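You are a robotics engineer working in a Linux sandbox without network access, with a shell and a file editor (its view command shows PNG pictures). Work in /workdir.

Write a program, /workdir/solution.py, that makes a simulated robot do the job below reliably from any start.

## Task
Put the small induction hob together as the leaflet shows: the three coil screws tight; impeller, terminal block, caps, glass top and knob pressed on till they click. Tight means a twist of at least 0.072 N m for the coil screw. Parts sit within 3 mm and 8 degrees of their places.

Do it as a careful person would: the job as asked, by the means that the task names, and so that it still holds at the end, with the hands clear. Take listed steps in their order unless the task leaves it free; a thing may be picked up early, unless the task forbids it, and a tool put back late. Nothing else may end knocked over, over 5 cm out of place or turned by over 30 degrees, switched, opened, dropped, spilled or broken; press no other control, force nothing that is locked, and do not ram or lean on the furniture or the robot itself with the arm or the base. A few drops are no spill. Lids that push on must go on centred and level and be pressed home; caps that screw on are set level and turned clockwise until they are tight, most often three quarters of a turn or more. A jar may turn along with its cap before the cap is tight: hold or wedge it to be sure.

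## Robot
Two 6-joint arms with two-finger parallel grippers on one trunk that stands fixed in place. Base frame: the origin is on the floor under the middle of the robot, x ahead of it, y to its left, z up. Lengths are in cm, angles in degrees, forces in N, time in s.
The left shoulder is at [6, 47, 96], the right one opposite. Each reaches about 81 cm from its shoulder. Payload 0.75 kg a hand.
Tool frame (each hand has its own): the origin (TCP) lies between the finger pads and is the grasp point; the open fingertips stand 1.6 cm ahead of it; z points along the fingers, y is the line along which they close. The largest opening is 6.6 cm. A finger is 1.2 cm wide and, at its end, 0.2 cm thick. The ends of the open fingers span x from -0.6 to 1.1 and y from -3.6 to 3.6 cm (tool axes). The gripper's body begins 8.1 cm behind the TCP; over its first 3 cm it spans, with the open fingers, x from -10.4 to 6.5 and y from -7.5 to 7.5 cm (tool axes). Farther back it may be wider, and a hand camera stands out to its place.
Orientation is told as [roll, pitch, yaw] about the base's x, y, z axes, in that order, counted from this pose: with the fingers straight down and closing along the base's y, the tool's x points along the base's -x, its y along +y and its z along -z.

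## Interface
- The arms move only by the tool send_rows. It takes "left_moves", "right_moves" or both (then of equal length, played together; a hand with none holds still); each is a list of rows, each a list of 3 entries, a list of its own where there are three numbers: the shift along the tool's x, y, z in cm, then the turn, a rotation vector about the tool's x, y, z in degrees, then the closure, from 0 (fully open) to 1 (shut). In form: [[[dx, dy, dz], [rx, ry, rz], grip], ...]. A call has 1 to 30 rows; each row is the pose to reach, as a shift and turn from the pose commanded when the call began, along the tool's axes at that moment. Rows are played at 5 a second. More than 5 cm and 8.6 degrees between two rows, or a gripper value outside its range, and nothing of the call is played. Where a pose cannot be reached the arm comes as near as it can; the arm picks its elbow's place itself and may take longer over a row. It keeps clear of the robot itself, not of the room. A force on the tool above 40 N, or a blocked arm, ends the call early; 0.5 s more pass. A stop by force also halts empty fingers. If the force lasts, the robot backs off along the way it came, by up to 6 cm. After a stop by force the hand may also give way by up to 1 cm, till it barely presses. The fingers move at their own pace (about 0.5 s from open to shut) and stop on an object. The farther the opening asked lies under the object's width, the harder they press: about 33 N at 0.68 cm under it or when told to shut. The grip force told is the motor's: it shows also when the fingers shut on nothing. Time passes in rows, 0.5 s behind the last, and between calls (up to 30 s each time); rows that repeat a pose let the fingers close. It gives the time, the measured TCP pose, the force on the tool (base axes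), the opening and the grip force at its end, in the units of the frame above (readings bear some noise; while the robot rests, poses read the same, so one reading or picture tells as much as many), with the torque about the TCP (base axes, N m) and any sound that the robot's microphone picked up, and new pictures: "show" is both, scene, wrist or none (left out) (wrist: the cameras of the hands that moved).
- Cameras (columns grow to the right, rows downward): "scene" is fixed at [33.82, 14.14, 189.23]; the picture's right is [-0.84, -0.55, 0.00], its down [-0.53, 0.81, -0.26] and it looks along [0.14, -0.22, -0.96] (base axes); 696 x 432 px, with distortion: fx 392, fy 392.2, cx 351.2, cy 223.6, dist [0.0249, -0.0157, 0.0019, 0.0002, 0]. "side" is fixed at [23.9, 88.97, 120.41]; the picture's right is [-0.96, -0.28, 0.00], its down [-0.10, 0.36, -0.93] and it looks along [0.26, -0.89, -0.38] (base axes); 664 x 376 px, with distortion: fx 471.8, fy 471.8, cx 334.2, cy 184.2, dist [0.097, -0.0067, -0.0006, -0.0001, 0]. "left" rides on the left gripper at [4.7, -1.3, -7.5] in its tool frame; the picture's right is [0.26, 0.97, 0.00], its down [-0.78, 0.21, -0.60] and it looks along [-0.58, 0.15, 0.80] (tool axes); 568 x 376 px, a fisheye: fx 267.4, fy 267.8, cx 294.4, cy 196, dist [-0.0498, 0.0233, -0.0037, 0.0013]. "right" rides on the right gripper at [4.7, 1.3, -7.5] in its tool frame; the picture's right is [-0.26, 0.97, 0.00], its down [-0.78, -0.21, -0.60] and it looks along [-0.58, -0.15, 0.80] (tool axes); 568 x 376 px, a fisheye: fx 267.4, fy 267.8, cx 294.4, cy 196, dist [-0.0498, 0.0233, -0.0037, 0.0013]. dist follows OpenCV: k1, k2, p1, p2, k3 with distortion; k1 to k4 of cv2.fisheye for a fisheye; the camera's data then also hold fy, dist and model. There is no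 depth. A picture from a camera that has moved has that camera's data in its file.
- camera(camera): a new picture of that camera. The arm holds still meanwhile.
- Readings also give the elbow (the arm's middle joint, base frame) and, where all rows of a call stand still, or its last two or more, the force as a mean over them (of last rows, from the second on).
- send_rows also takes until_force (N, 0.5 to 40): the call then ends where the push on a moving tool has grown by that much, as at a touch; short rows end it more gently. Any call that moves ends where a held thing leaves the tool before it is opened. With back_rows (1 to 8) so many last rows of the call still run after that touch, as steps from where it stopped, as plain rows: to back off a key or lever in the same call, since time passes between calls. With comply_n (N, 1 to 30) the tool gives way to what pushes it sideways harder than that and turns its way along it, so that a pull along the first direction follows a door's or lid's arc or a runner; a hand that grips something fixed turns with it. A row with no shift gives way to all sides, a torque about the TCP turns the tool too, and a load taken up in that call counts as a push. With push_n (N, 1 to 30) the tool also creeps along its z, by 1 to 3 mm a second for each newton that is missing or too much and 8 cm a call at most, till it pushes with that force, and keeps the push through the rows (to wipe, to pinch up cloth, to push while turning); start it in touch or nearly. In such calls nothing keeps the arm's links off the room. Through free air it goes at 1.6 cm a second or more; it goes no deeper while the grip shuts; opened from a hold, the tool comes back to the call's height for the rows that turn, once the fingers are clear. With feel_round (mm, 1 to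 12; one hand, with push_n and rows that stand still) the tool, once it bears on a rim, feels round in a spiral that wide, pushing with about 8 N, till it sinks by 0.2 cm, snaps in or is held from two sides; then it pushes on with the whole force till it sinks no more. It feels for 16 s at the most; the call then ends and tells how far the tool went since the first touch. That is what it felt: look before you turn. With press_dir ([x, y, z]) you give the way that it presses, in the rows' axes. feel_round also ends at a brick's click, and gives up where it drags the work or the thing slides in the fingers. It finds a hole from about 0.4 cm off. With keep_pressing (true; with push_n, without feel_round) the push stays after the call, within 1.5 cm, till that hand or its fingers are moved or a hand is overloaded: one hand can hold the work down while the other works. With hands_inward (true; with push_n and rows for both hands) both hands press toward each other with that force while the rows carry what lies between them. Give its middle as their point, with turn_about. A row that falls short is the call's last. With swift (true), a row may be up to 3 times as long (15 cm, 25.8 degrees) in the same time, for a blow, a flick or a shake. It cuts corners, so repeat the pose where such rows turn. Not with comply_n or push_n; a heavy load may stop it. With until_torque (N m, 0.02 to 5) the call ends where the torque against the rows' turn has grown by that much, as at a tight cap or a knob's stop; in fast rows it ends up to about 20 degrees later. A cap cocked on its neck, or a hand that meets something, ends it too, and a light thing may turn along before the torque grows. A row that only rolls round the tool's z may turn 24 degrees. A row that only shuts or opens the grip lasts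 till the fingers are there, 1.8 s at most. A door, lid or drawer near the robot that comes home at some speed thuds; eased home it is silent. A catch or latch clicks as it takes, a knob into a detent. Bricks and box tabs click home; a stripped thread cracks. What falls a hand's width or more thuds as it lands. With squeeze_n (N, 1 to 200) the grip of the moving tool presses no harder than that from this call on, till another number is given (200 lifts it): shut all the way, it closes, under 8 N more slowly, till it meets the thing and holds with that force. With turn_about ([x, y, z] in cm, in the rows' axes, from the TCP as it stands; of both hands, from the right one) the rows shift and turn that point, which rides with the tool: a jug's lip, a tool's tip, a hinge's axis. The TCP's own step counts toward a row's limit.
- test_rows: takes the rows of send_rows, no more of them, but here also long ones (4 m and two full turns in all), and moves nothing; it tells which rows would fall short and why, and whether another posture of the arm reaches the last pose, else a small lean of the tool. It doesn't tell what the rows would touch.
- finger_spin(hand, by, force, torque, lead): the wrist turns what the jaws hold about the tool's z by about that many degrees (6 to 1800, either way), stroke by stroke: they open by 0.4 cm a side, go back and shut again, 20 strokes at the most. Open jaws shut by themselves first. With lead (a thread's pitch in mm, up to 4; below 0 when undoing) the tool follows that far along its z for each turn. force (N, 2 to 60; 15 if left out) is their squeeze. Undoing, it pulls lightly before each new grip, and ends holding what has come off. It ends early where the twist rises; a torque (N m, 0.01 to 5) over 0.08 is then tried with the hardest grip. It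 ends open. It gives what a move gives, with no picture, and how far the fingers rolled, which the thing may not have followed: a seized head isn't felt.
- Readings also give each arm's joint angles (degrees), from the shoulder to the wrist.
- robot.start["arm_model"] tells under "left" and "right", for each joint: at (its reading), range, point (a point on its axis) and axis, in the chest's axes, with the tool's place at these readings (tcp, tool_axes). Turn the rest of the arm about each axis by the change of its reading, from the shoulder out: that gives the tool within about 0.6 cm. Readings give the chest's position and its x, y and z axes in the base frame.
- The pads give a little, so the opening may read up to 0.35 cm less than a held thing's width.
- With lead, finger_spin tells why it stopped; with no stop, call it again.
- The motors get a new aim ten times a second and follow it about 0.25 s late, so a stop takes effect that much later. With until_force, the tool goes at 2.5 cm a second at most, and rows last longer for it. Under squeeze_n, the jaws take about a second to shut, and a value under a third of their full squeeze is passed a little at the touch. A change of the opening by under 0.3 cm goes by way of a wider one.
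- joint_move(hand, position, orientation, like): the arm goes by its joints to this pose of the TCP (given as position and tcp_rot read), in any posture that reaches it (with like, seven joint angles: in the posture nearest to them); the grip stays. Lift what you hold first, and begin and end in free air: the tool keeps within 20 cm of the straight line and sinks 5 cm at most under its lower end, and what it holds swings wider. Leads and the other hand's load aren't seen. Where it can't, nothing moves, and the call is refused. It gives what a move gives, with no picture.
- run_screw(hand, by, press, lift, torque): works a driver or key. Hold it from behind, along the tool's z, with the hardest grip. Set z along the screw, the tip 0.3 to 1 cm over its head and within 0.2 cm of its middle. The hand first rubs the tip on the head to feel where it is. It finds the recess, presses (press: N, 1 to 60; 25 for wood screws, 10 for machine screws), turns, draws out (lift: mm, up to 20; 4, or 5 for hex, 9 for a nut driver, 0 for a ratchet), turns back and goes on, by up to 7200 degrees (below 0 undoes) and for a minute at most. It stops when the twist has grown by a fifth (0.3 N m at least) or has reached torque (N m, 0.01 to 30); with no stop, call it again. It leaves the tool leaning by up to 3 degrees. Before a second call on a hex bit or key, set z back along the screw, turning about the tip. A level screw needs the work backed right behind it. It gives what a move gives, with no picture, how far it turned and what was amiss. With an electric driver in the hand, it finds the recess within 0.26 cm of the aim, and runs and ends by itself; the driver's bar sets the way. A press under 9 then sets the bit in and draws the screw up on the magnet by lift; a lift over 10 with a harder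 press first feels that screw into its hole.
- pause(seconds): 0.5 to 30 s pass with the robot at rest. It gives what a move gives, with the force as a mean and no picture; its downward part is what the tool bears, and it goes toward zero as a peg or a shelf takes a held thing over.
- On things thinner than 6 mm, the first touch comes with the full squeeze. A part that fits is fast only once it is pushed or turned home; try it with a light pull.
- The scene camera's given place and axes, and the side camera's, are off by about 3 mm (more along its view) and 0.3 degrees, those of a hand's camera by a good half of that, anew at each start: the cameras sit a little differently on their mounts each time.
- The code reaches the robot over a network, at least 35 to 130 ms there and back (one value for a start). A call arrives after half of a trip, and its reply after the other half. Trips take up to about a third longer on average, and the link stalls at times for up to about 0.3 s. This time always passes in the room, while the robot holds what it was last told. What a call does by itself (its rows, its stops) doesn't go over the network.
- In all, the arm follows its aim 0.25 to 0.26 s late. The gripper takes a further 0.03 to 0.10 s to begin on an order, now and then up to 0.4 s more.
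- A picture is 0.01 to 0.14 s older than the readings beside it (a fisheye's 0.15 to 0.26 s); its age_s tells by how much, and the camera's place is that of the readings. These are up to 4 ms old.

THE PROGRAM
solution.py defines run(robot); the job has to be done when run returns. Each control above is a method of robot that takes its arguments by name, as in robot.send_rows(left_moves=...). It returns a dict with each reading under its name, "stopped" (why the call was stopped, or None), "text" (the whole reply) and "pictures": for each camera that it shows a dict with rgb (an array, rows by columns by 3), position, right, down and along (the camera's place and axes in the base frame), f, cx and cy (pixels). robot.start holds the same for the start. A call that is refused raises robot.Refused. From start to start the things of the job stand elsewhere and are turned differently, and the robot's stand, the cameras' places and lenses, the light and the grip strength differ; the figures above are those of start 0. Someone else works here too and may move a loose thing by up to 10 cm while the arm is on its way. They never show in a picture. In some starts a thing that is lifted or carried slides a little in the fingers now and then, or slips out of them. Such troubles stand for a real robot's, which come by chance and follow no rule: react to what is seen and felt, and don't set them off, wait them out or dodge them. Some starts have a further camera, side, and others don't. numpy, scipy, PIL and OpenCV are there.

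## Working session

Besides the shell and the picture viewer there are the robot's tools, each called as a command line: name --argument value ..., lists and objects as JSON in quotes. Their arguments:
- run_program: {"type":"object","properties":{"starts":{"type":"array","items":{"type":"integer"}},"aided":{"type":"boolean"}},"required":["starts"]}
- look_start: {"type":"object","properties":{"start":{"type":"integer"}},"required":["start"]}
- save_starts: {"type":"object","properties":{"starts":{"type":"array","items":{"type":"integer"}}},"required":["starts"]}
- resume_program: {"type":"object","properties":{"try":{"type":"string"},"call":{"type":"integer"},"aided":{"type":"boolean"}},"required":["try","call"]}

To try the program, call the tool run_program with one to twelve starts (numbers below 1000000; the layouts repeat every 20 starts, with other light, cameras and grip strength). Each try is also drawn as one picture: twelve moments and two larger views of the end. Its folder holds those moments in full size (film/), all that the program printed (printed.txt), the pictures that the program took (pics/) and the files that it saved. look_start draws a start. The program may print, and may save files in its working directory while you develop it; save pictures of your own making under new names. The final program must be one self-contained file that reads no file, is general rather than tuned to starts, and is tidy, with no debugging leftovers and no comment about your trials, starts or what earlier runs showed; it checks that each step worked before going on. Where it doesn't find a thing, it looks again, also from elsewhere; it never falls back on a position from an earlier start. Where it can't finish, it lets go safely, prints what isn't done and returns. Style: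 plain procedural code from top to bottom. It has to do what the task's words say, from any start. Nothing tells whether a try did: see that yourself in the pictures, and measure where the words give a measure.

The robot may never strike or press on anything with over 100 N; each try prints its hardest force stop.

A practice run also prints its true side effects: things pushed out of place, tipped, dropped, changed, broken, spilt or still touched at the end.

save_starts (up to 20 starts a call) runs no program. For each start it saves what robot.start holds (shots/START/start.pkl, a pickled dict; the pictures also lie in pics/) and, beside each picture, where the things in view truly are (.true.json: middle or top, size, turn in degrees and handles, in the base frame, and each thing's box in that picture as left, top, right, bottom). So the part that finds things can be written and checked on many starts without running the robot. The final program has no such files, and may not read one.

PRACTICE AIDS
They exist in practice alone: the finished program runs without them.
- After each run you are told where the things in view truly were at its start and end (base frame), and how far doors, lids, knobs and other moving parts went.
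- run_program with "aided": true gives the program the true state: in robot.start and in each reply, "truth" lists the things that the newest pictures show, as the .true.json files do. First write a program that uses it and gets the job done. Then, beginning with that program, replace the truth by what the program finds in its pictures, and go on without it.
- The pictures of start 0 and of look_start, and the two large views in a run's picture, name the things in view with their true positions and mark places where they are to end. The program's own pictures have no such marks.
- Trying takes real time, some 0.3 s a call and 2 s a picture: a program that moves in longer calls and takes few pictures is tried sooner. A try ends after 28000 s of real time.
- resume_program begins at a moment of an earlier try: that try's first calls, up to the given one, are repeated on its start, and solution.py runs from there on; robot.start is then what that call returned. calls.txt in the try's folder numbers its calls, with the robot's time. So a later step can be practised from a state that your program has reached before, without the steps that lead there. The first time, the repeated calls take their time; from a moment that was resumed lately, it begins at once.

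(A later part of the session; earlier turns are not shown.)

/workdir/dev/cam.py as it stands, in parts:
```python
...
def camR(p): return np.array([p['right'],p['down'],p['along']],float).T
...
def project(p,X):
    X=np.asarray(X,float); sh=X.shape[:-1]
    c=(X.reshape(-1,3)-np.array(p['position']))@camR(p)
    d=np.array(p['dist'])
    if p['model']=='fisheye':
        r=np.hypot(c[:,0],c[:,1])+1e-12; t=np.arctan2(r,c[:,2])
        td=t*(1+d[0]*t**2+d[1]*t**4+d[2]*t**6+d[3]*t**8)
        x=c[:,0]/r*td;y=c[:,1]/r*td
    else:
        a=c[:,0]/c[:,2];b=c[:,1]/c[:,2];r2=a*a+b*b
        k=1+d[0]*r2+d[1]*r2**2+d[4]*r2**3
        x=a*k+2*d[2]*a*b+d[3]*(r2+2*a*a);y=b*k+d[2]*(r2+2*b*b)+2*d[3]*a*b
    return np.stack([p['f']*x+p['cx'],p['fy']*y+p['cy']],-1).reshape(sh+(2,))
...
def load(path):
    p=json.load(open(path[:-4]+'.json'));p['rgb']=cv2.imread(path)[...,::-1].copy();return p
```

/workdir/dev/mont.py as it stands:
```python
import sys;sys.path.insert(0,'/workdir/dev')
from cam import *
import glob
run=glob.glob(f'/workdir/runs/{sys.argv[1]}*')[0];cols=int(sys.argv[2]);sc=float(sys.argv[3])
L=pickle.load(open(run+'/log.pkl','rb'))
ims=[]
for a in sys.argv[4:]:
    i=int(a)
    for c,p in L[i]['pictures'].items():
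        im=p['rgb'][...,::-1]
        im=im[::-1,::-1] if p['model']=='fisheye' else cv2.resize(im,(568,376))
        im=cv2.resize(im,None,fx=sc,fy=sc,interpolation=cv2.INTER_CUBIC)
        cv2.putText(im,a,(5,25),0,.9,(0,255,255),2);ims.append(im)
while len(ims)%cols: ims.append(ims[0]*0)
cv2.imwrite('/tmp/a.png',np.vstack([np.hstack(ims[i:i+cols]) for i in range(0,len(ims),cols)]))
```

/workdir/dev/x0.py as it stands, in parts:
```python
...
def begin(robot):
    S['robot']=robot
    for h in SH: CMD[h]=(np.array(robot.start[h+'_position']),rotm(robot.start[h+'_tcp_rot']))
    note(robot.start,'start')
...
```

View /tmp/a.png

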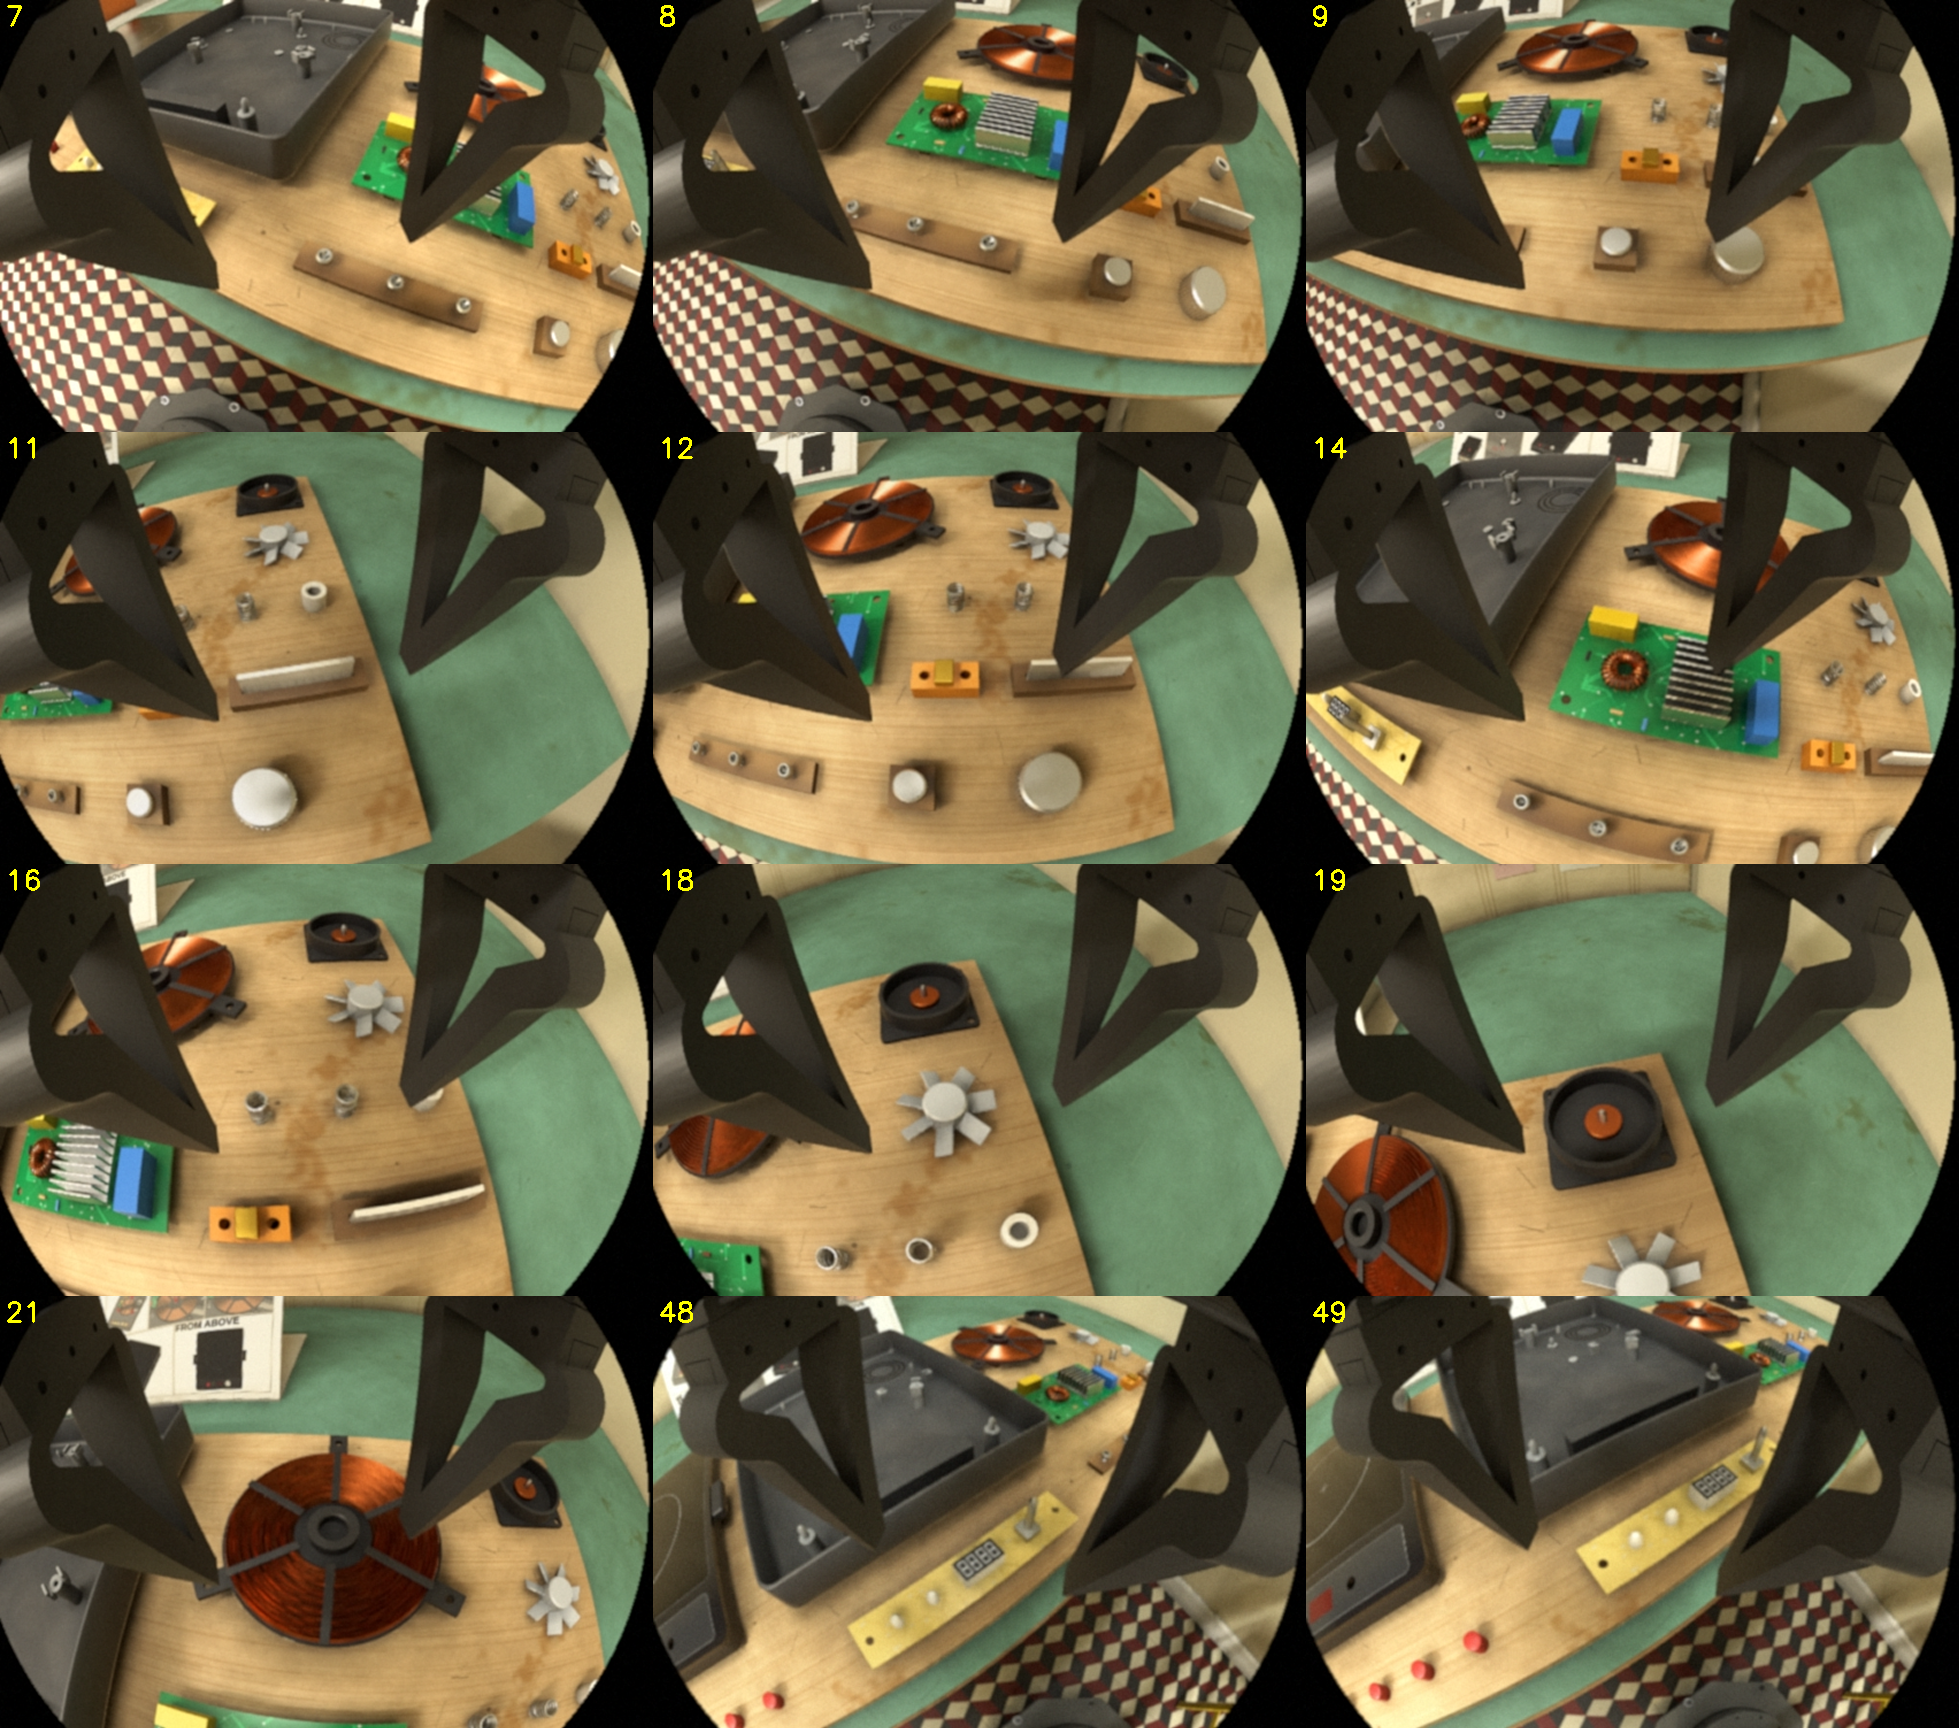

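```bash
cd /workdir; python3 dev/mont.py 003 3 1.15 52 53 54 55 56 57 59 60 61
```

```text
(no output)
```

View /tmp/a.png

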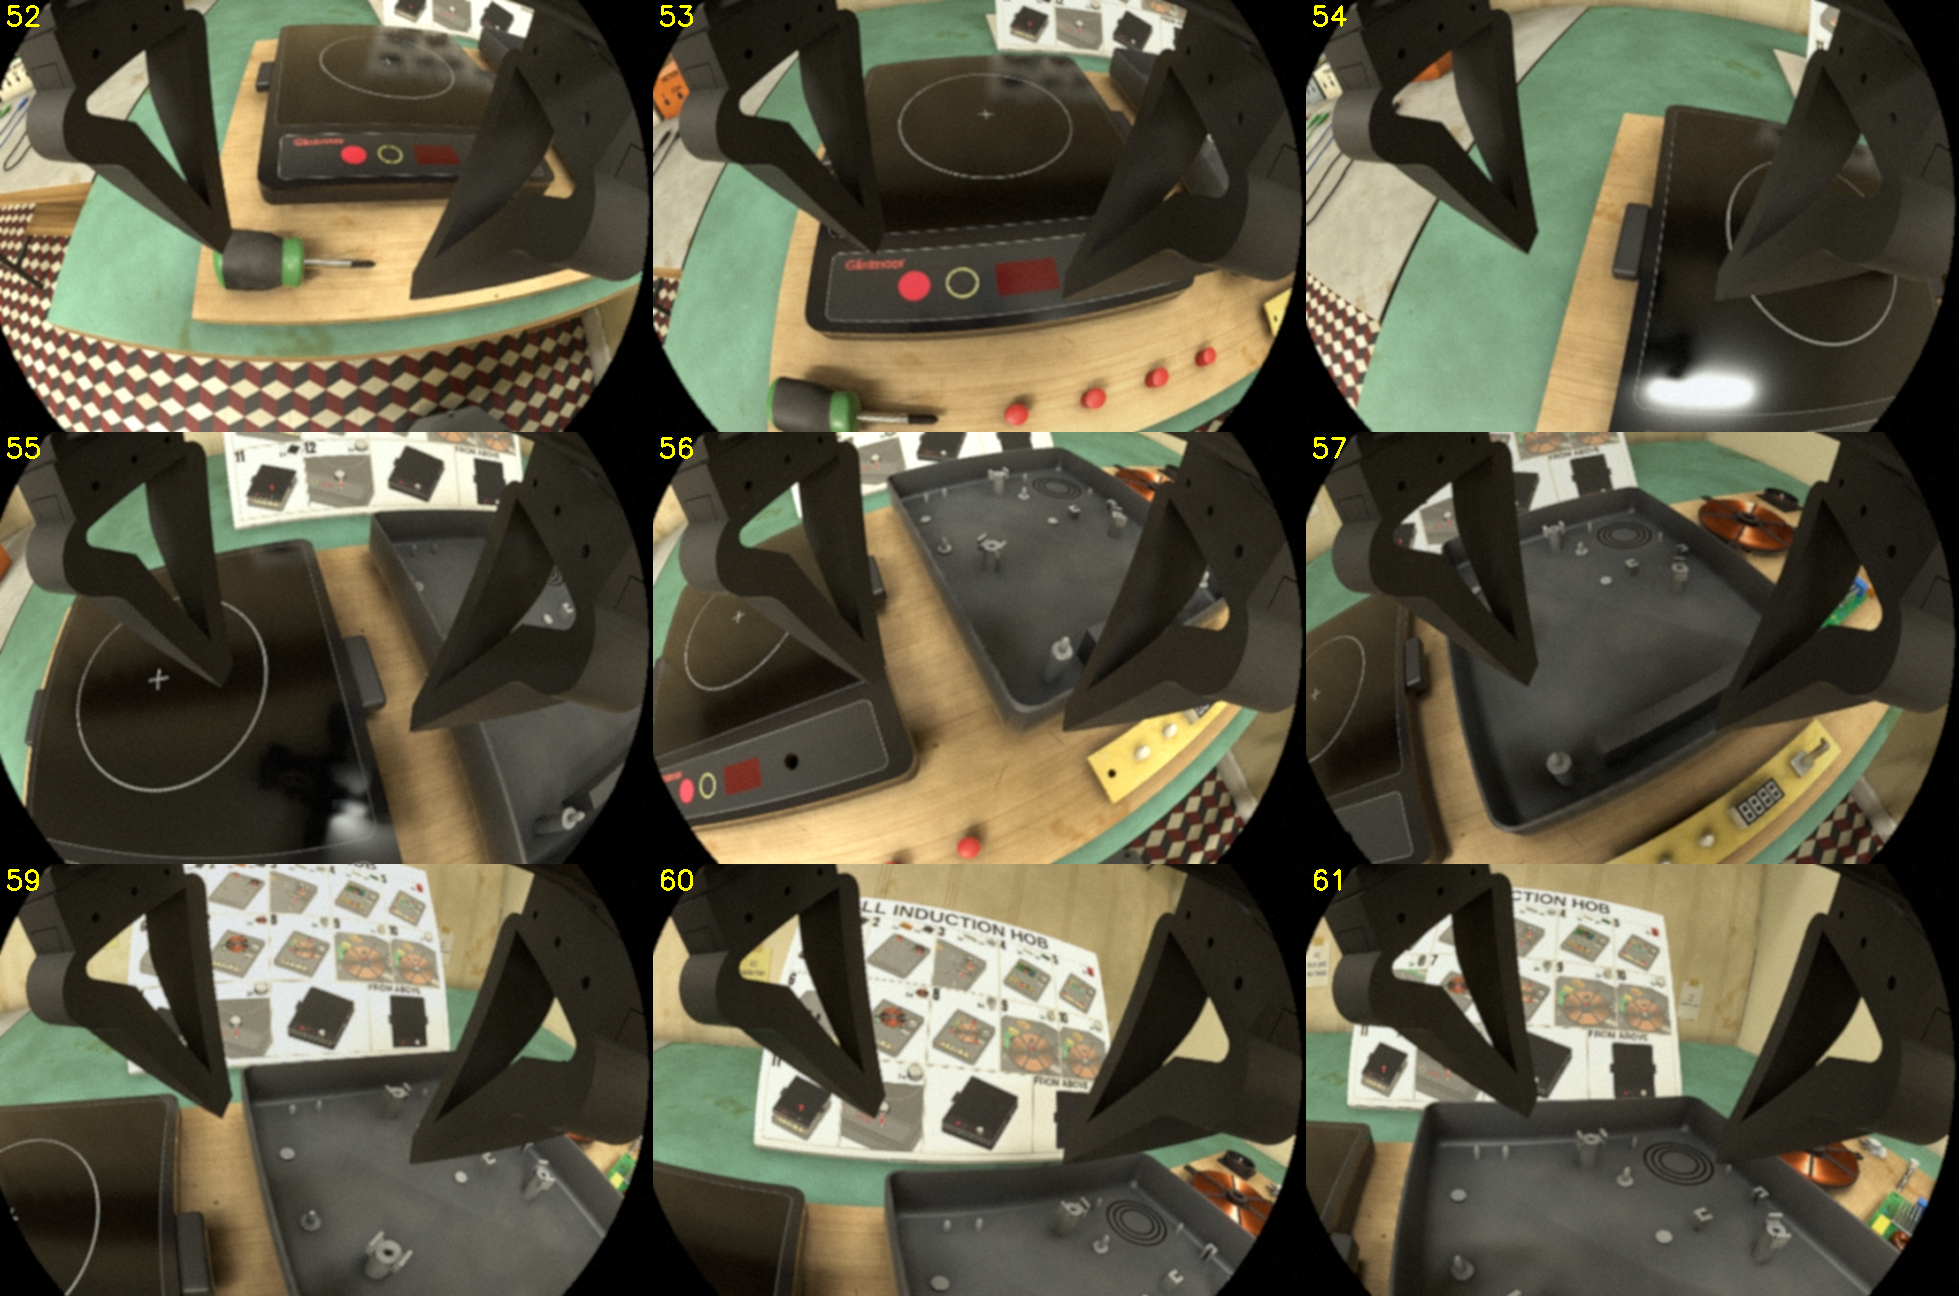

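```bash
cd /workdir; cat > dev/ba.py <<'E'
# plane bundle adjustment of hand pictures on the board's grain
import sys;sys.path.insert(0,'/workdir/dev')
from cam import *
import glob,time
from scipy.spatial.transform import Rotation as Rot
import scipy.sparse as sp, scipy.sparse.linalg as spl
Z=75.2
def moved(p,d):
    q=dict(p);R=Rot.from_rotvec(d[3:]).as_matrix()@camR(p)
    q['position']=np.array(p['position'])+d[:3];q['right'],q['down'],q['along']=R.T;return q
X0,X1,Y0,Y1=33,78,-49,46
def grid(res):
    xs=np.arange(X1,X0,-res);ys=np.arange(Y1,Y0,-res)
    return np.stack(np.broadcast_arrays(xs[:,None],ys[None],Z),-1)
def ortho(p,G,mask=None,maxd=38):
    uv=project(p,G).astype(np.float32)
    im=cv2.remap(p['rgb'],uv[...,0],uv[...,1],cv2.INTER_CUBIC)
    m=np.ones(p['rgb'].shape[:2],np.uint8) if mask is None else mask.astype(np.uint8)
    ok=cv2.remap(m,uv[...,0],uv[...,1],cv2.INTER_NEAREST)>0
    d=np.linalg.norm(G-p['position'],axis=-1)
    if p['model']=='fisheye': ok&=(d<maxd)&((p['position'][2]-Z)/d>.42)
    return im,ok
def fingermask(ps):
    m=np.percentile([p['rgb'].max(-1) for p in ps],95,axis=0)>125
    return cv2.erode(cv2.morphologyEx(m.astype(np.uint8),cv2.MORPH_CLOSE,np.ones((9,9))),np.ones((9,9)),borderValue=0)>0
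def solve(P,obs,npt,X,its=12,prior=None,sig=.7):
    # obs rows: cam, point, u, v
    ci=obs[:,0].astype(int);pi=obs[:,1].astype(int);n=len(P);P0=prior
    for it in range(its):
        r=np.zeros((len(obs),2));Jc=np.zeros((len(obs),2,6))
        for c in range(n):
            k=ci==c
            if not k.any(): continue
            u=project(P[c],X[pi[k]]);r[k]=obs[k,2:]-u
            for j in range(6):
                d=np.zeros(6);d[j]=1e-5;Jc[k,:,j]=(project(moved(P[c],d),X[pi[k]])-u)/1e-5
        e=np.linalg.norm(r,axis=1);s=max(sig,np.median(e)*1.5);w=1/np.sqrt(1+(e/s)**2)
        J=np.concatenate([Jc,-Jc[:,:,:2]],2)*w[:,None,None]
        cols=np.concatenate([ci[:,None]*6+np.arange(6),6*n+pi[:,None]*2+np.arange(2)],1)
        A=sp.csr_matrix((J.ravel(),(np.repeat(np.arange(2*len(obs)),8),np.repeat(cols[:,None],2,1).ravel())),shape=(2*len(obs),6*n+2*npt))
        pw=np.r_[np.tile([.3,.3,.3,3,3,3],n),np.full(2*npt,1e-3)]
        pr=np.zeros(len(pw))
        for c in range(n):
            pr[6*c:6*c+3]=P0[c]['position']-P[c]['position'];pr[6*c+3:6*c+6]=Rot.from_matrix(camR(P0[c])@camR(P[c]).T).as_rotvec()
        d=spl.spsolve((A.T@A+sp.diags(pw**2)).tocsc(),A.T@(r*w[:,None]).ravel()+pw**2*pr)
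        P=[moved(P[c],d[6*c:6*c+6]) for c in range(n)];X=X.copy();X[:,:2]+=d[6*n:].reshape(-1,2)
    print('median px',np.median(e),len(e))
    return P,X,e
def wood(im,ok):
    f=cv2.GaussianBlur(im.astype(np.float32),(0,0),1)+1
    w=(f[...,0]/f[...,1]>1.05)&(f[...,0]/f[...,1]<1.5)&(f[...,1]/f[...,2]>1.2)&(f[...,1]/f[...,2]<2.3)&(f[...,0]>135)&ok
    return cv2.erode(w.astype(np.uint8),np.ones((7,7)))>0
def band(im,m,s1,s2):
    g=np.log(im.astype(np.float32)@np.float32([.2,.4,.4])+8);m=m.astype(np.float32)
    b=lambda s:cv2.GaussianBlur(g*m,(0,0),s)/(cv2.GaussianBlur(m,(0,0),s)+1e-6)
    return (b(s1)-b(s2))*m
def match(P,masks,res,half,rng,step,thr,woodonly=True):
    G=grid(res);B=[];M=[]
    for p in P:
        im,ok=ortho(p,G,masks[p['cam']],45);m=wood(im,ok) if woodonly else ok;B.append(band(im,m,.8,5));M.append(m)
    obs=[];X=[];o=half+rng
    for i in range(o,G.shape[0]-o,step):
        for j in range(o,G.shape[1]-o,step):
            cs=[c for c in range(len(P)) if M[c][i-half:i+half+1,j-half:j+half+1].mean()>.8]
            if len(cs)<2: continue
            cs.sort(key=lambda c:np.linalg.norm(G[i,j]-P[c]['position']))
            a=cs[len(cs)//4];T=B[a][i-half:i+half+1,j-half:j+half+1];got=[]
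            for c in cs:
                if c==a: continue
                s=cv2.matchTemplate(B[c][i-o:i+o+1,j-o:j+o+1],T,cv2.TM_CCORR_NORMED);_,v,_,(x,y)=cv2.minMaxLoc(s)
                if v<thr or min(x,y)<1 or max(x,y)>2*rng-1: continue
                w=s[y-1:y+2,x-1:x+2];g=np.array([w[2,1]-w[0,1],w[1,2]-w[1,0]])/2
                hxy=(w[2,2]+w[0,0]-w[0,2]-w[2,0])/4;H=np.array([[w[2,1]+w[0,1]-2*v,hxy],[hxy,w[1,2]+w[1,0]-2*v]])
                if np.linalg.eigvalsh(H)[1]>-.015: continue
                d=np.array([y-rng,x-rng])-np.linalg.solve(H,g)
                got.append([c,len(X),*project(P[c],G[i,j]-np.r_[d*res,0])])
            if got: obs+=got+[[a,len(X),*project(P[a],G[i,j])]];X.append(G[i,j])
    return np.array(obs),np.array(X)
if __name__=='__main__':
    run=glob.glob(f'/workdir/runs/{sys.argv[1]}*')[0];L=pickle.load(open(run+'/log.pkl','rb'))
    P0=[dict(p,cam=c,idx=i) for i,d in enumerate(L) for c,p in d['pictures'].items() if c in('left','right')]
    masks={c:fingermask([p for p in P0 if p['cam']==c]) for c in('left','right')}
    pickle.dump(masks,open('/workdir/dev/masks.pkl','wb'))
    P=P0
    for a in [(.25,12,9,8,.6,False),(.2,12,5,8,.6,False),(.1,16,7,20,.55),(.08,16,4,20,.55),(.08,14,3,16,.55)]:
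        t=time.time();obs,X=match(P,masks,*a);P,X,e=solve(P,obs,len(X),X,prior=P0,its=8);print(time.time()-t)
    for c,p in enumerate(P): p['n']=int(((obs[:,0]==c)&(e<1)).sum());p['e']=np.median(e[obs[:,0]==c])
    pickle.dump(P,open(run+'/ba.pkl','wb'))
    for p,q in zip(P,P0):
        d=L[p['idx']];Rd=camR(p)@camR(q).T;tcp=np.array(d[p['cam']+'_position'])
        T=Rot.from_euler('xyz',d[p['cam']+'_tcp_rot'],degrees=True).as_matrix()@np.diag([-1,1,-1])
        w=np.degrees(Rot.from_matrix(Rd).as_rotvec())
        print(p['idx'],p['cam'],p['n'],round(p['e'],2),'tcp',(p['position']+Rd@(tcp-q['position'])-tcp).round(2),'rot',w.round(1),'tool',(T.T@w).round(1),np.round(d[p['cam']+'_joint angles'])[[0,1,3,4,5,6]])
E
time python3 dev/ba.py 003
```

```text
median px 1.4211218841927413 4561
4.150193691253662
median px 1.2596126137123398 7220
5.630674839019775
median px 0.28280123172697985 1175
3.761960744857788
median px 0.21524462377951364 2406
7.0769970417022705
median px 0.2271849846881203 4112
8.188445806503296
0 right 100 0.23 tcp [-0.07  0.17 -0.16] rot [ 1.6  0.1 -1.9] tool [-1.6  0.1  1.9] [ 10.  -5. 101.  -0.  85.  10.]
0 left 50 0.3 tcp [0.07 0.62 0.18] rot [ 2.2 -2.2  5.5] tool [-2.1 -2.1 -5.5] [ 58.  50.  27.   0. 104.  58.]
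2 right 119 0.28 tcp [-0.08  0.15 -0.14] rot [ 1.4  0.4 -2.4] tool [-1.5 -0.   2.4] [ 17.  -6. 118.  -0.  68.   0.]
3 right 170 0.25 tcp [-0.05  0.19 -0.11] rot [ 1.2  0.5 -2.2] tool [-1.3  0.1  2.2] [17. 12. 96. -0. 73.  0.]
4 right 111 0.17 tcp [ 0.02  0.16 -0.16] rot [ 1.4  0.5 -2. ] tool [-1.5  0.2  1.9] [14. 31. 66. -0. 84. -0.]
5 right 116 0.23 tcp [-0.08  0.09 -0.14] rot [ 1.3  0.9 -1.9] tool [-1.6  0.1  1.8] [30. 39. 53. -0. 89.  0.]
6 right 120 0.25 tcp [-0.18  0.   -0.03] rot [ 1.   1.1 -2.2] tool [-1.6  0.1  2.1] [45. 22. 82. -0. 77.  0.]
7 right 100 0.22 tcp [-0.12 -0.02 -0.1 ] rot [ 0.9  0.9 -2.7] tool [-1.2  0.1  2.7] [42. 26. 98. -0. 55.  0.]
8 right 52 0.23 tcp [-0.08 -0.01 -0.1 ] rot [ 0.9  0.9 -2.8] tool [-1.3  0.2  2.8] [ 34.  21. 109.  -1.  50.   0.]
9 right 78 0.21 tcp [-0.1  -0.   -0.14] rot [ 1.   0.4 -2.8] tool [-1.1  0.   2.8] [ 24.  15. 119.  -0.  47.   0.]
10 right 75 0.23 tcp [-0.01  0.05 -0.18] rot [ 1.1  0.2 -2.8] tool [-1.1 -0.   2.8] [ 11.  11. 124.   0.  45.  -0.]
11 right 111 0.24 tcp [ 0.01  0.12 -0.15] rot [ 1.1  0.2 -2.8] tool [-1.1  0.   2.8] [  8.  19. 112.  -0.  50.  -0.]
12 right 129 0.21 tcp [-0.03  0.04 -0.16] rot [ 1.1  0.4 -2.7] tool [-1.2  0.   2.7] [ 17.  21. 108.  -0.  51.   0.]
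13 right 98 0.29 tcp [-0.1   0.04 -0.16] rot [ 1.1  0.6 -2.7] tool [-1.2  0.1  2.7] [26. 25. 99. -0. 56.  0.]
14 right 111 0.19 tcp [-0.12  0.03 -0.13] rot [ 1.   0.8 -2.5] tool [-1.3  0.1  2.5] [33. 32. 86. -0. 62. -0.]
15 right 99 0.19 tcp [-0.08  0.07 -0.16] rot [ 1.2  0.5 -2.5] tool [-1.3  0.   2.5] [21. 32. 87. -0. 62. -0.]
16 right 106 0.19 tcp [-0.02  0.12 -0.18] rot [ 1.2  0.3 -2.6] tool [-1.3  0.1  2.6] [13. 31. 93. -0. 58. -0.]
17 right 62 0.21 tcp [ 0.02  0.12 -0.14] rot [ 1.1  0.2 -2.6] tool [-1.1  0.   2.6] [ 5. 29. 96.  0. 56. -0.]
18 right 72 0.18 tcp [-0.    0.13 -0.2 ] rot [ 1.4  0.2 -2.4] tool [-1.4  0.   2.4] [ 6. 40. 74.  0. 66.  0.]
19 right 24 0.24 tcp [-0.08  0.11 -0.29] rot [ 1.9 -0.5 -1.8] tool [-1.7 -0.7  2. ] [ 5. 58. 37.  0. 80.  0.]
20 right 89 0.21 tcp [-0.04  0.09 -0.21] rot [ 1.4  0.4 -2.2] tool [-1.5  0.   2.1] [15. 52. 53. -0. 77. -0.]
21 right 89 0.19 tcp [-0.09  0.1  -0.2 ] rot [ 1.3  0.7 -2. ] tool [-1.5  0.1  2. ] [22. 56. 40. -0. 84. -0.]
22 right 47 0.24 tcp [-0.06  0.08 -0.29] rot [ 1.6  0.5 -1.8] tool [-1.2 -0.1  2.2] [19. 58. 36. -0. 71.  0.]
23 right 58 0.18 tcp [-0.09  0.02 -0.22] rot [ 1.4  0.9 -2. ] tool [-1.4  0.1  2.2] [28. 59. 36. -0. 78. -0.]
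24 right 93 0.28 tcp [ 0.26  0.29 -0.18] rot [ 1.4  0.6 -2.6] tool [1.  1.2 2.6] [ 12.  25.  98.   0.  58. 119.]
25 right 73 0.23 tcp [ 0.06  0.29 -0.18] rot [ 1.2  0.4 -2.6] tool [-0.5  1.2  2.6] [12. 25. 98.  0. 58. 60.]
26 right 75 0.2 tcp [ 0.08 -0.06 -0.19] rot [ 1.4  0.1 -2.6] tool [-0.5 -1.3  2.6] [ 12.  25.  98.   0.  58. -60.]
27 right 144 0.22 tcp [ 0.28 -0.03 -0.18] rot [ 1.5  0.2 -2.6] tool [ 0.8 -1.3  2.6] [  12.   25.   98.    0.   58. -120.]
28 right 84 0.26 tcp [ 0.33  0.01 -0.21] rot [ 1.6  0.6 -3. ] tool [ 1.7 -0.2  3. ] [  20.   26.   94.   -1.   60. -175.]
29 right 78 0.2 tcp [ 0.3   0.13 -0.17] rot [ 1.6  0.5 -2.6] tool [ 1.7 -0.1  2.6] [  20.   26.   94.   -1.   60. -175.]
30 right 75 0.18 tcp [ 0.32  0.14 -0.2 ] rot [ 1.6  0.6 -2.7] tool [ 1.7 -0.2  2.7] [  20.   26.   94.   -1.   60. -176.]
31 right 78 0.29 tcp [ 0.33  0.05 -0.19] rot [ 1.7  0.6 -2.7] tool [ 1.8 -0.2  2.7] [  20.   26.   94.   -2.   60. -175.]
32 right 175 0.19 tcp [ 0.03 -0.04 -0.11] rot [ 1.2  0.6 -2.5] tool [-0.8 -1.2  2.5] [ 26.  14. 104.  -2.  63. -58.]
33 right 96 0.24 tcp [ 0.01 -0.14 -0.1 ] rot [ 1.1  0.7 -2.7] tool [-0.7 -1.1  2.7] [ 38.  14. 113.  -3.  54. -53.]
34 right 76 0.27 tcp [-0.03 -0.11 -0.09] rot [ 1.   0.9 -2.6] tool [-0.8 -1.   2.7] [ 41.  22. 100.   0.  57. -49.]
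35 right 45 0.26 tcp [ 0.15 -0.1  -0.06] rot [ 1.2  1.4 -2.5] tool [-0.6 -1.1  2.8] [ 37.  28.  91.  19.  48. -59.]
36 right 0 nan tcp [-0.  0. -0.] rot [ 0. -0. -0.] tool [ 0. -0. -0.] [ 36.  33.  87.  41.  41. -74.]
37 right 10 0.13 tcp [0.07 0.48 0.52] rot [-0.9  0.7 -2.5] tool [0.9 0.9 2.5] [ 42.  25. 102.  44.  37. -80.]
38 right 42 0.27 tcp [ 0.07 -0.12 -0.07] rot [ 0.9  1.2 -2.7] tool [-0.4 -1.   2.9] [ 48.  15. 112.  13.  45. -57.]
39 right 51 0.25 tcp [-0.   -0.14 -0.09] rot [ 1.   0.7 -2.8] tool [-0.6 -1.1  2.8] [ 43.   5. 126.  -2.  50. -55.]
40 right 31 0.24 tcp [-0.04 -0.27  0.02] rot [ 0.9  1.  -2.6] tool [-0.9 -1.2  2.6] [ 54.   2. 131.  -3.  48. -49.]
44 left 11 0.11 tcp [ 0.32  0.33 -0.09] rot [ 2.8 -0.7 -0.4] tool [-2.9  0.4  0.5] [ 22.  -5. 117.   1.  68.  -1.]
45 left 32 0.26 tcp [-0.01  0.64  0.33] rot [ 2.6 -0.2  4.4] tool [-2.5  0.7 -4.4] [22. 20. 83.  1. 76. -1.]
46 left 27 0.33 tcp [ 0.19  0.74 -0.01] rot [ 1.9 -1.1  5.1] tool [-2.2  0.3 -5.1] [40. 42. 47.  1. 91.  0.]
47 left 56 0.32 tcp [0.25 0.54 0.24] rot [ 2.1 -1.9  4.5] tool [-2.8  0.4 -4.6] [51. 26. 76.  0. 79. -0.]
48 left 41 0.26 tcp [0.31 0.47 0.19] rot [ 1.9 -2.1  4.6] tool [-2.8  0.4 -4.6] [57. 49. 50.  0. 80.  0.]
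49 left 34 0.2 tcp [0.3  0.43 0.07] rot [ 2.3 -2.3  4.3] tool [-3.2  0.5 -4.4] [53. 40. 72.  0. 69.  0.]
50 left 56 0.27 tcp [0.19 0.51 0.33] rot [ 2.  -0.9  3.6] tool [-2.   0.8 -3.7] [45. 28. 97.  0. 55. -0.]
51 left 24 0.33 tcp [0.03 0.6  0.18] rot [ 1.9 -1.   3.4] tool [-2.1  0.3 -3.5] [ 35.  19. 112.   1.  49.  -1.]
52 left 11 0.07 tcp [ 0.16  0.34 -0.03] rot [ 1.  -1.2 -1. ] tool [-1.4 -0.7  1. ] [ 20.   9. 122.   1.  48.  -1.]
53 left 35 0.31 tcp [-0.08  0.65  0.27] rot [ 2.  -0.4  3.7] tool [-2.   0.4 -3.7] [23. 24. 98.  1. 57. -0.]
54 left 0 nan tcp [ 0.  0. -0.] rot [-0. -0. -0.] tool [ 0. -0.  0.] [ 8. 36. 77.  1. 67. -1.]
55 left 0 nan tcp [-0.  0. -0.] rot [-0. -0.  0.] tool [ 0. -0. -0.] [30. 55. 41.  1. 84. -0.]
56 left 35 0.25 tcp [0.23 0.54 0.25] rot [ 2.3 -1.1  4.3] tool [-2.3  0.7 -4.4] [42. 41. 68.  1. 72. -0.]
57 left 0 nan tcp [-0. -0.  0.] rot [-0.  0. -0.] tool [ 0. -0.  0.] [48. 56. 37.  0. 83.  0.]
58 left 0 nan tcp [ 0.  0. -0.] rot [ 0. -0. -0.] tool [-0.  0.  0.] [39. 56. 40.  0. 74. -0.]
59 left 0 nan tcp [-0. -0.  0.] rot [-0.  0.  0.] tool [ 0. -0. -0.] [35. 56. 38.  0. 63. -0.]
60 left 0 nan tcp [ 0.  0. -0.] rot [-0.  0. -0.] tool [0. 0. 0.] [32. 58. 38.  1. 45. -0.]
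61 left 0 nan tcp [ 0.  0. -0.] rot [-0. -0. -0.] tool [ 0. -0.  0.] [40. 58. 39.  0. 47.  0.]
62 left 36 0.21 tcp [0.09 0.17 0.31] rot [ 2.2 -1.5  4.5] tool [ 1.8  1.9 -4.5] [  47.   46.   58.    0.   77. -120.]
63 left 35 0.2 tcp [0.38 0.19 0.14] rot [ 2.9 -1.   4.9] tool [-0.1  3.  -4.9] [ 47.  45.  58.   0.  77. -60.]
64 left 40 0.22 tcp [-0.01  0.52  0.27] rot [ 2.6 -1.9  4.4] tool [-2.1 -2.3 -4.5] [47. 45. 58.  0. 78. 60.]
65 left 38 0.23 tcp [0.08 0.5  0.3 ] rot [ 2.5 -0.6  4.6] tool [-0.2 -2.5 -4.6] [ 47.  45.  58.   0.  78. 120.]
numpy/_core/fromnumeric.py:3860: RuntimeWarning: Mean of empty slice.
  return _methods._mean(a, axis=axis, dtype=dtype,
numpy/_core/_methods.py:144: RuntimeWarning: invalid value encountered in scalar divide
  ret = ret.dtype.type(ret / rcount)

real	0m29.993s
user	0m42.392s
sys	0m1.779s
```

```bash
cd /workdir; cat > dev/kin.py <<'E'
import numpy as np
from scipy.spatial.transform import Rotation as Rot
R0=np.diag([-1.,1,-1])
SH={'left':np.array([6,47,96.]),'right':np.array([6,-47,96.])};SG={'left':-1,'right':1}
def rotm(rpy): return Rot.from_euler('xyz',rpy,degrees=True).as_matrix()@R0
def rv(v): return Rot.from_rotvec(np.radians(v)).as_matrix()
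def Rz(a): c,s=np.cos(np.radians(a)),np.sin(np.radians(a));return np.array([[c,-s,0],[s,c,0],[0,0,1]])
def Ry(a): c,s=np.cos(np.radians(a)),np.sin(np.radians(a));return np.array([[c,0,s],[0,1,0],[-s,0,c]])
def joints(h,d):
    q=np.array(d[h+'_joint angles'])[[0,1,3,4,5,6]];return q*[SG[h],1,1,SG[h],1,SG[h]]
def fk(h,q,full=False):
    R=Rz(q[0])@Ry(q[1]);e=SH[h]+R@[5.955,0,30];R=R@Ry(q[2]);w=e+R@[0,0,30];R=R@Rz(q[3])@Ry(q[4])@Rz(q[5])
    return (w+R[:,2]*19.97,R)+((e,w) if full else ())
def ik(h,p,R):
    w=p-19.97*R[:,2]-SH[h];a=np.hypot(5.955,30);o=np.degrees(np.arctan2(5.955,30));D=np.linalg.norm(w)
    b=np.arccos(np.clip((D*D-a*a-900)/(60*a),-1,1))
    q0=np.degrees(np.arctan2(w[1],w[0]));q1=np.degrees(np.arctan2(np.hypot(*w[:2]),w[2])-np.arctan2(30*np.sin(b),a+30*np.cos(b)))-o;q2=np.degrees(b)+o
    M=(Rz(q0)@Ry(q1+q2)).T@R
    return np.array([q0,q1,q2,*np.degrees([np.arctan2(M[1,2],M[0,2]),np.arccos(M[2,2]),np.arctan2(M[2,1],-M[2,0])])])
E
cat > dev/kba.py <<'E'
import sys;sys.path.insert(0,'/workdir/dev')
from ba import *;from kin import *
from scipy.optimize import least_squares
np.set_printoptions(suppress=True,linewidth=160)
run=glob.glob(f'/workdir/runs/{sys.argv[1]}*')[0];L=pickle.load(open(run+'/log.pkl','rb'));P=pickle.load(open(run+'/ba.pkl','rb'))
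h=sys.argv[2]
D=[]
for p in P:
    if p['cam']!=h or p['n']<60: continue
    d=L[p['idx']];q0=d['pictures'][h];t=np.array(d[h+'_position']);R=rotm(d[h+'_tcp_rot']);q=joints(h,d)
    D.append((p,q0,t,R,q,ik(h,*d['cmd'][h])-ik(h,t,R)))
print('fk check',np.mean([fk(h,d[4])[0]-d[2] for d in D],0),np.std([fk(h,d[4])[0]-d[2] for d in D],0))
M=np.array([np.r_[d[3].T@(d[1]['position']-d[2]),np.degrees(Rot.from_matrix(d[3].T@camR(d[1])).as_rotvec())] for d in D]);print('mount',M.mean(0),M.std(0))
def res(x):
    out=[]
    for p,q0,t,R,q,_ in D:
        a,A,e,w=fk(h,q,True);r=lambda v:np.hypot(*(v-SH[h])[:2])
        dq=x[:6]+np.array([0,x[6]*(r(w)+r(e))/70,x[7]*(r(w)-r(e))/30,0,0,0])
        b,B=fk(h,q+dq);G=rv([0,0,0]);b=b+x[8:11]+x[17]*(b-[50,-30,Z])
        Rd=B@A.T;pos=t+b-a+Rd@(q0['position']-t)+B@x[11:14];C=Rd@camR(q0)@rv(x[14:17])
        dR=camR(p)@C.T;mid=pos+C[:,2]*(pos[2]-Z)/-C[2,2]
        out.append(np.r_[(p['position']+dR@(mid-pos)-mid)/.02,np.degrees(Rot.from_matrix(dR).as_rotvec())/.1])
    return np.r_[np.ravel(out),x/np.r_[[3]*6,1,1,[1]*3,[.3]*6,.02]]
s=least_squares(res,np.zeros(18),loss='soft_l1');print(s.x.round(3));print(np.sqrt(np.diag(np.linalg.inv(s.jac.T@s.jac))).round(3))
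r=s.fun[:-18].reshape(-1,6)*np.r_[[.2]*3,[.1]*3]
for d,e in zip(D,r): print(d[0]['idx'],e.round(2),d[5].round(2))
E
python3 dev/kba.py 003 right
```

```text
fk check [-0.0064026  -0.00785013  0.00126624] [0.02487241 0.02467699 0.02386252]
mount [  4.74774371   1.25470251  -7.64026257 -25.65103178 -33.34478545 100.84962148] [0.04737556 0.03258016 0.01401559 0.04587363 0.03794681 0.0315267 ]
[-0.237  0.006 -0.003  1.698 -0.033  1.47   0.088 -0.043  0.216 -0.204 -0.068  0.189  0.055  0.067 -0.049 -0.15  -0.086  0.001]
[0.031 0.133 0.085 0.026 0.07  0.33  0.062 0.09  0.026 0.023 0.235 0.012 0.03  0.225 0.025 0.197 0.262 0.001]
0 [ 0.31 -0.36 -0.14  0.15 -0.16  0.01] [0. 0. 0. 0. 0. 0.]
2 [ 0.03  0.01 -0.24  0.09 -0.02  0.01] [-0.09 -0.65  0.61  0.21 -0.26 -0.31]
3 [-0.11 -0.15  0.16 -0.12  0.05  0.01] [-0.24  0.38 -0.13  0.21 -0.56 -0.2 ]
4 [ 0.08 -0.14 -0.29 -0.04  0.13 -0.02] [-0.06  0.37 -0.52  0.1  -0.24  0.36]
5 [ 0.22 -0.02  0.2  -0.    0.1  -0.08] [-0.09 -0.17 -0.03  0.2  -0.21 -0.01]
6 [-0.07  0.14  1.11  0.05  0.11 -0.04] [-0.22 -1.43  0.76  0.41 -0.64 -0.31]
7 [ 0.23  0.31  0.68 -0.01  0.04 -0.03] [ 0.22  0.15  0.45  0.49 -0.1  -0.05]
9 [-0.28 -0.13  0.02  0.05  0.02  0.09] [-0.11 -0.79  0.51  0.41 -0.22 -0.32]
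10 [ 0.09  0.14 -0.31  0.1  -0.03  0.19] [-0.07 -0.53  0.28  0.    0.05  0.2 ]
11 [ 0.04  0.25  0.07 -0.01  0.03  0.05] [-0.11  0.44 -0.39 -0.    0.05  0.1 ]
12 [ 0.16 -0.18 -0.04  0.01 -0.    0.05] [ 0.11  0.56 -0.49  0.26 -0.17 -0.17]
13 [-0.16 -0.09 -0.01 -0.    0.03 -0.01] [-0.06  0.61 -0.86  0.48  0.26 -0.3 ]
14 [-0.02  0.04  0.43 -0.05  0.02 -0.02] [ 0.06  0.36 -0.41  0.34 -0.15 -0.02]
15 [-0.13 -0.01  0.15  0.01  0.    0.02] [ 0.11 -0.51  0.31  0.34 -0.2  -0.08]
16 [ 0.02  0.3  -0.16  0.03  0.03  0.04] [ 0.14 -1.34  0.77  0.12 -0.43  0.17]
17 [ 0.03  0.04  0.23 -0.08  0.01  0.08] [ 0.04 -0.95 -0.05  0.    0.19  0.25]
18 [-0.17  0.03 -0.09  0.04 -0.02  0.06] [-0.01  0.27 -0.36 -0.   -0.11 -0.21]
20 [ 0.11 -0.28 -0.12  0.03 -0.04 -0.02] [-0.13 -2.25  1.63  0.   -0.88  0.14]
21 [-0.17 -0.05  0.02 -0.08  0.07 -0.05] [-0.19 -0.37  0.56  0.1  -0.6   0.03]
24 [-0.16  0.07 -0.18 -0.01  0.07  0.01] [ 0.06 -0.88  0.23  0.   -0.15  0.46]
25 [ 0.03  0.07 -0.15 -0.04 -0.04  0.07] [ 0.03 -0.76  0.11 -0.06 -0.07 -0.13]
26 [ 0.07  0.05 -0.11  0.05 -0.05  0.07] [ 0.04 -0.63  0.07 -0.05 -0.11 -0.23]
27 [-0.08  0.11 -0.17 -0.02  0.06  0.04] [ 0.05 -0.62  0.12 -0.11 -0.13  0.11]
28 [ 0.12 -0.41 -0.27  0.08  0.05 -0.37] [  6.83   4.31  -7.24   0.8    2.78 294.86]
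29 [-0.01  0.26 -0.04  0.1  -0.05 -0.05] [  6.77   4.28  -7.2    1.03   2.75 235.29]
30 [-0.01  0.3  -0.12  0.05  0.08 -0.08] [  6.58   4.22  -7.09   1.15   2.7  115.54]
31 [ 0.15 -0.34 -0.    0.13  0.05 -0.15] [ 5.98  4.2  -7.06  1.95  2.63 55.13]
32 [-0.2  -0.08  0.19 -0.1   0.14  0.01] [  8.51  13.44 -22.33   2.17   8.2   58.11]
33 [ 0.08 -0.06  0.62  0.03  0.07 -0.  ] [  4.29  26.29 -45.54   2.61  18.72  53.24]
34 [-0.28  0.03  0.63 -0.07  0.07  0.01] [ -2.1   33.01 -60.97  -0.42  26.07  48.81]
```

```bash
cd /workdir; cat > dev/orth.py <<'E'
import sys;sys.path.insert(0,'/workdir/dev')
from cam import *
def plane(p,x0,x1,y0,y1,z,res,tick=1,T=None):
    xs=np.arange(x1,x0,-res);ys=np.arange(y1,y0,-res)
    G=np.stack(np.broadcast_arrays(xs[:,None],ys[None],z),-1)
    if T is not None: G=G@T[1].T+T[0]
    uv=project(p,G).astype(np.float32);im=cv2.remap(p['rgb'],uv[...,0],uv[...,1],cv2.INTER_CUBIC)[...,::-1].copy()
    o=im.copy()
    for x in np.arange(np.ceil(x0/tick)*tick,x1,tick):
        i=int(round((x1-x)/res));cv2.line(o,(0,i),(9999,i),(255,255,0),1)
    for y in np.arange(np.ceil(y0/tick)*tick,y1,tick):
        i=int(round((y1-y)/res));cv2.line(o,(i,0),(i,9999),(255,255,0),1)
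    im=cv2.addWeighted(im,.85,o,.15,0)
    for x in np.arange(np.ceil(x0/tick)*tick,x1,tick): cv2.putText(im,f'{x:g}',(0,int((x1-x)/res)),0,.4,(0,255,255))
    for y in np.arange(np.ceil(y0/tick)*tick,y1,tick): cv2.putText(im,f'{y:g}',(int((y1-y)/res),10),0,.4,(0,255,255))
    return im
E
cat > /tmp/a.py <<'E'
import sys;sys.path.insert(0,'/workdir/dev')
from orth import *
L=pickle.load(open('runs/003_start17/log.pkl','rb'))
cv2.imwrite('/tmp/a.png',np.vstack([plane(L[42]['pictures']['scene'],25,100,-65,65,75.2,.08,5)[:,:1600],cv2.resize(L[43]['pictures']['side']['rgb'][120:376,100:500,::-1],None,fx=4,fy=4,interpolation=cv2.INTER_CUBIC)[:800]]))
E
python3 /tmp/a.py
```

```text
(no output)
```

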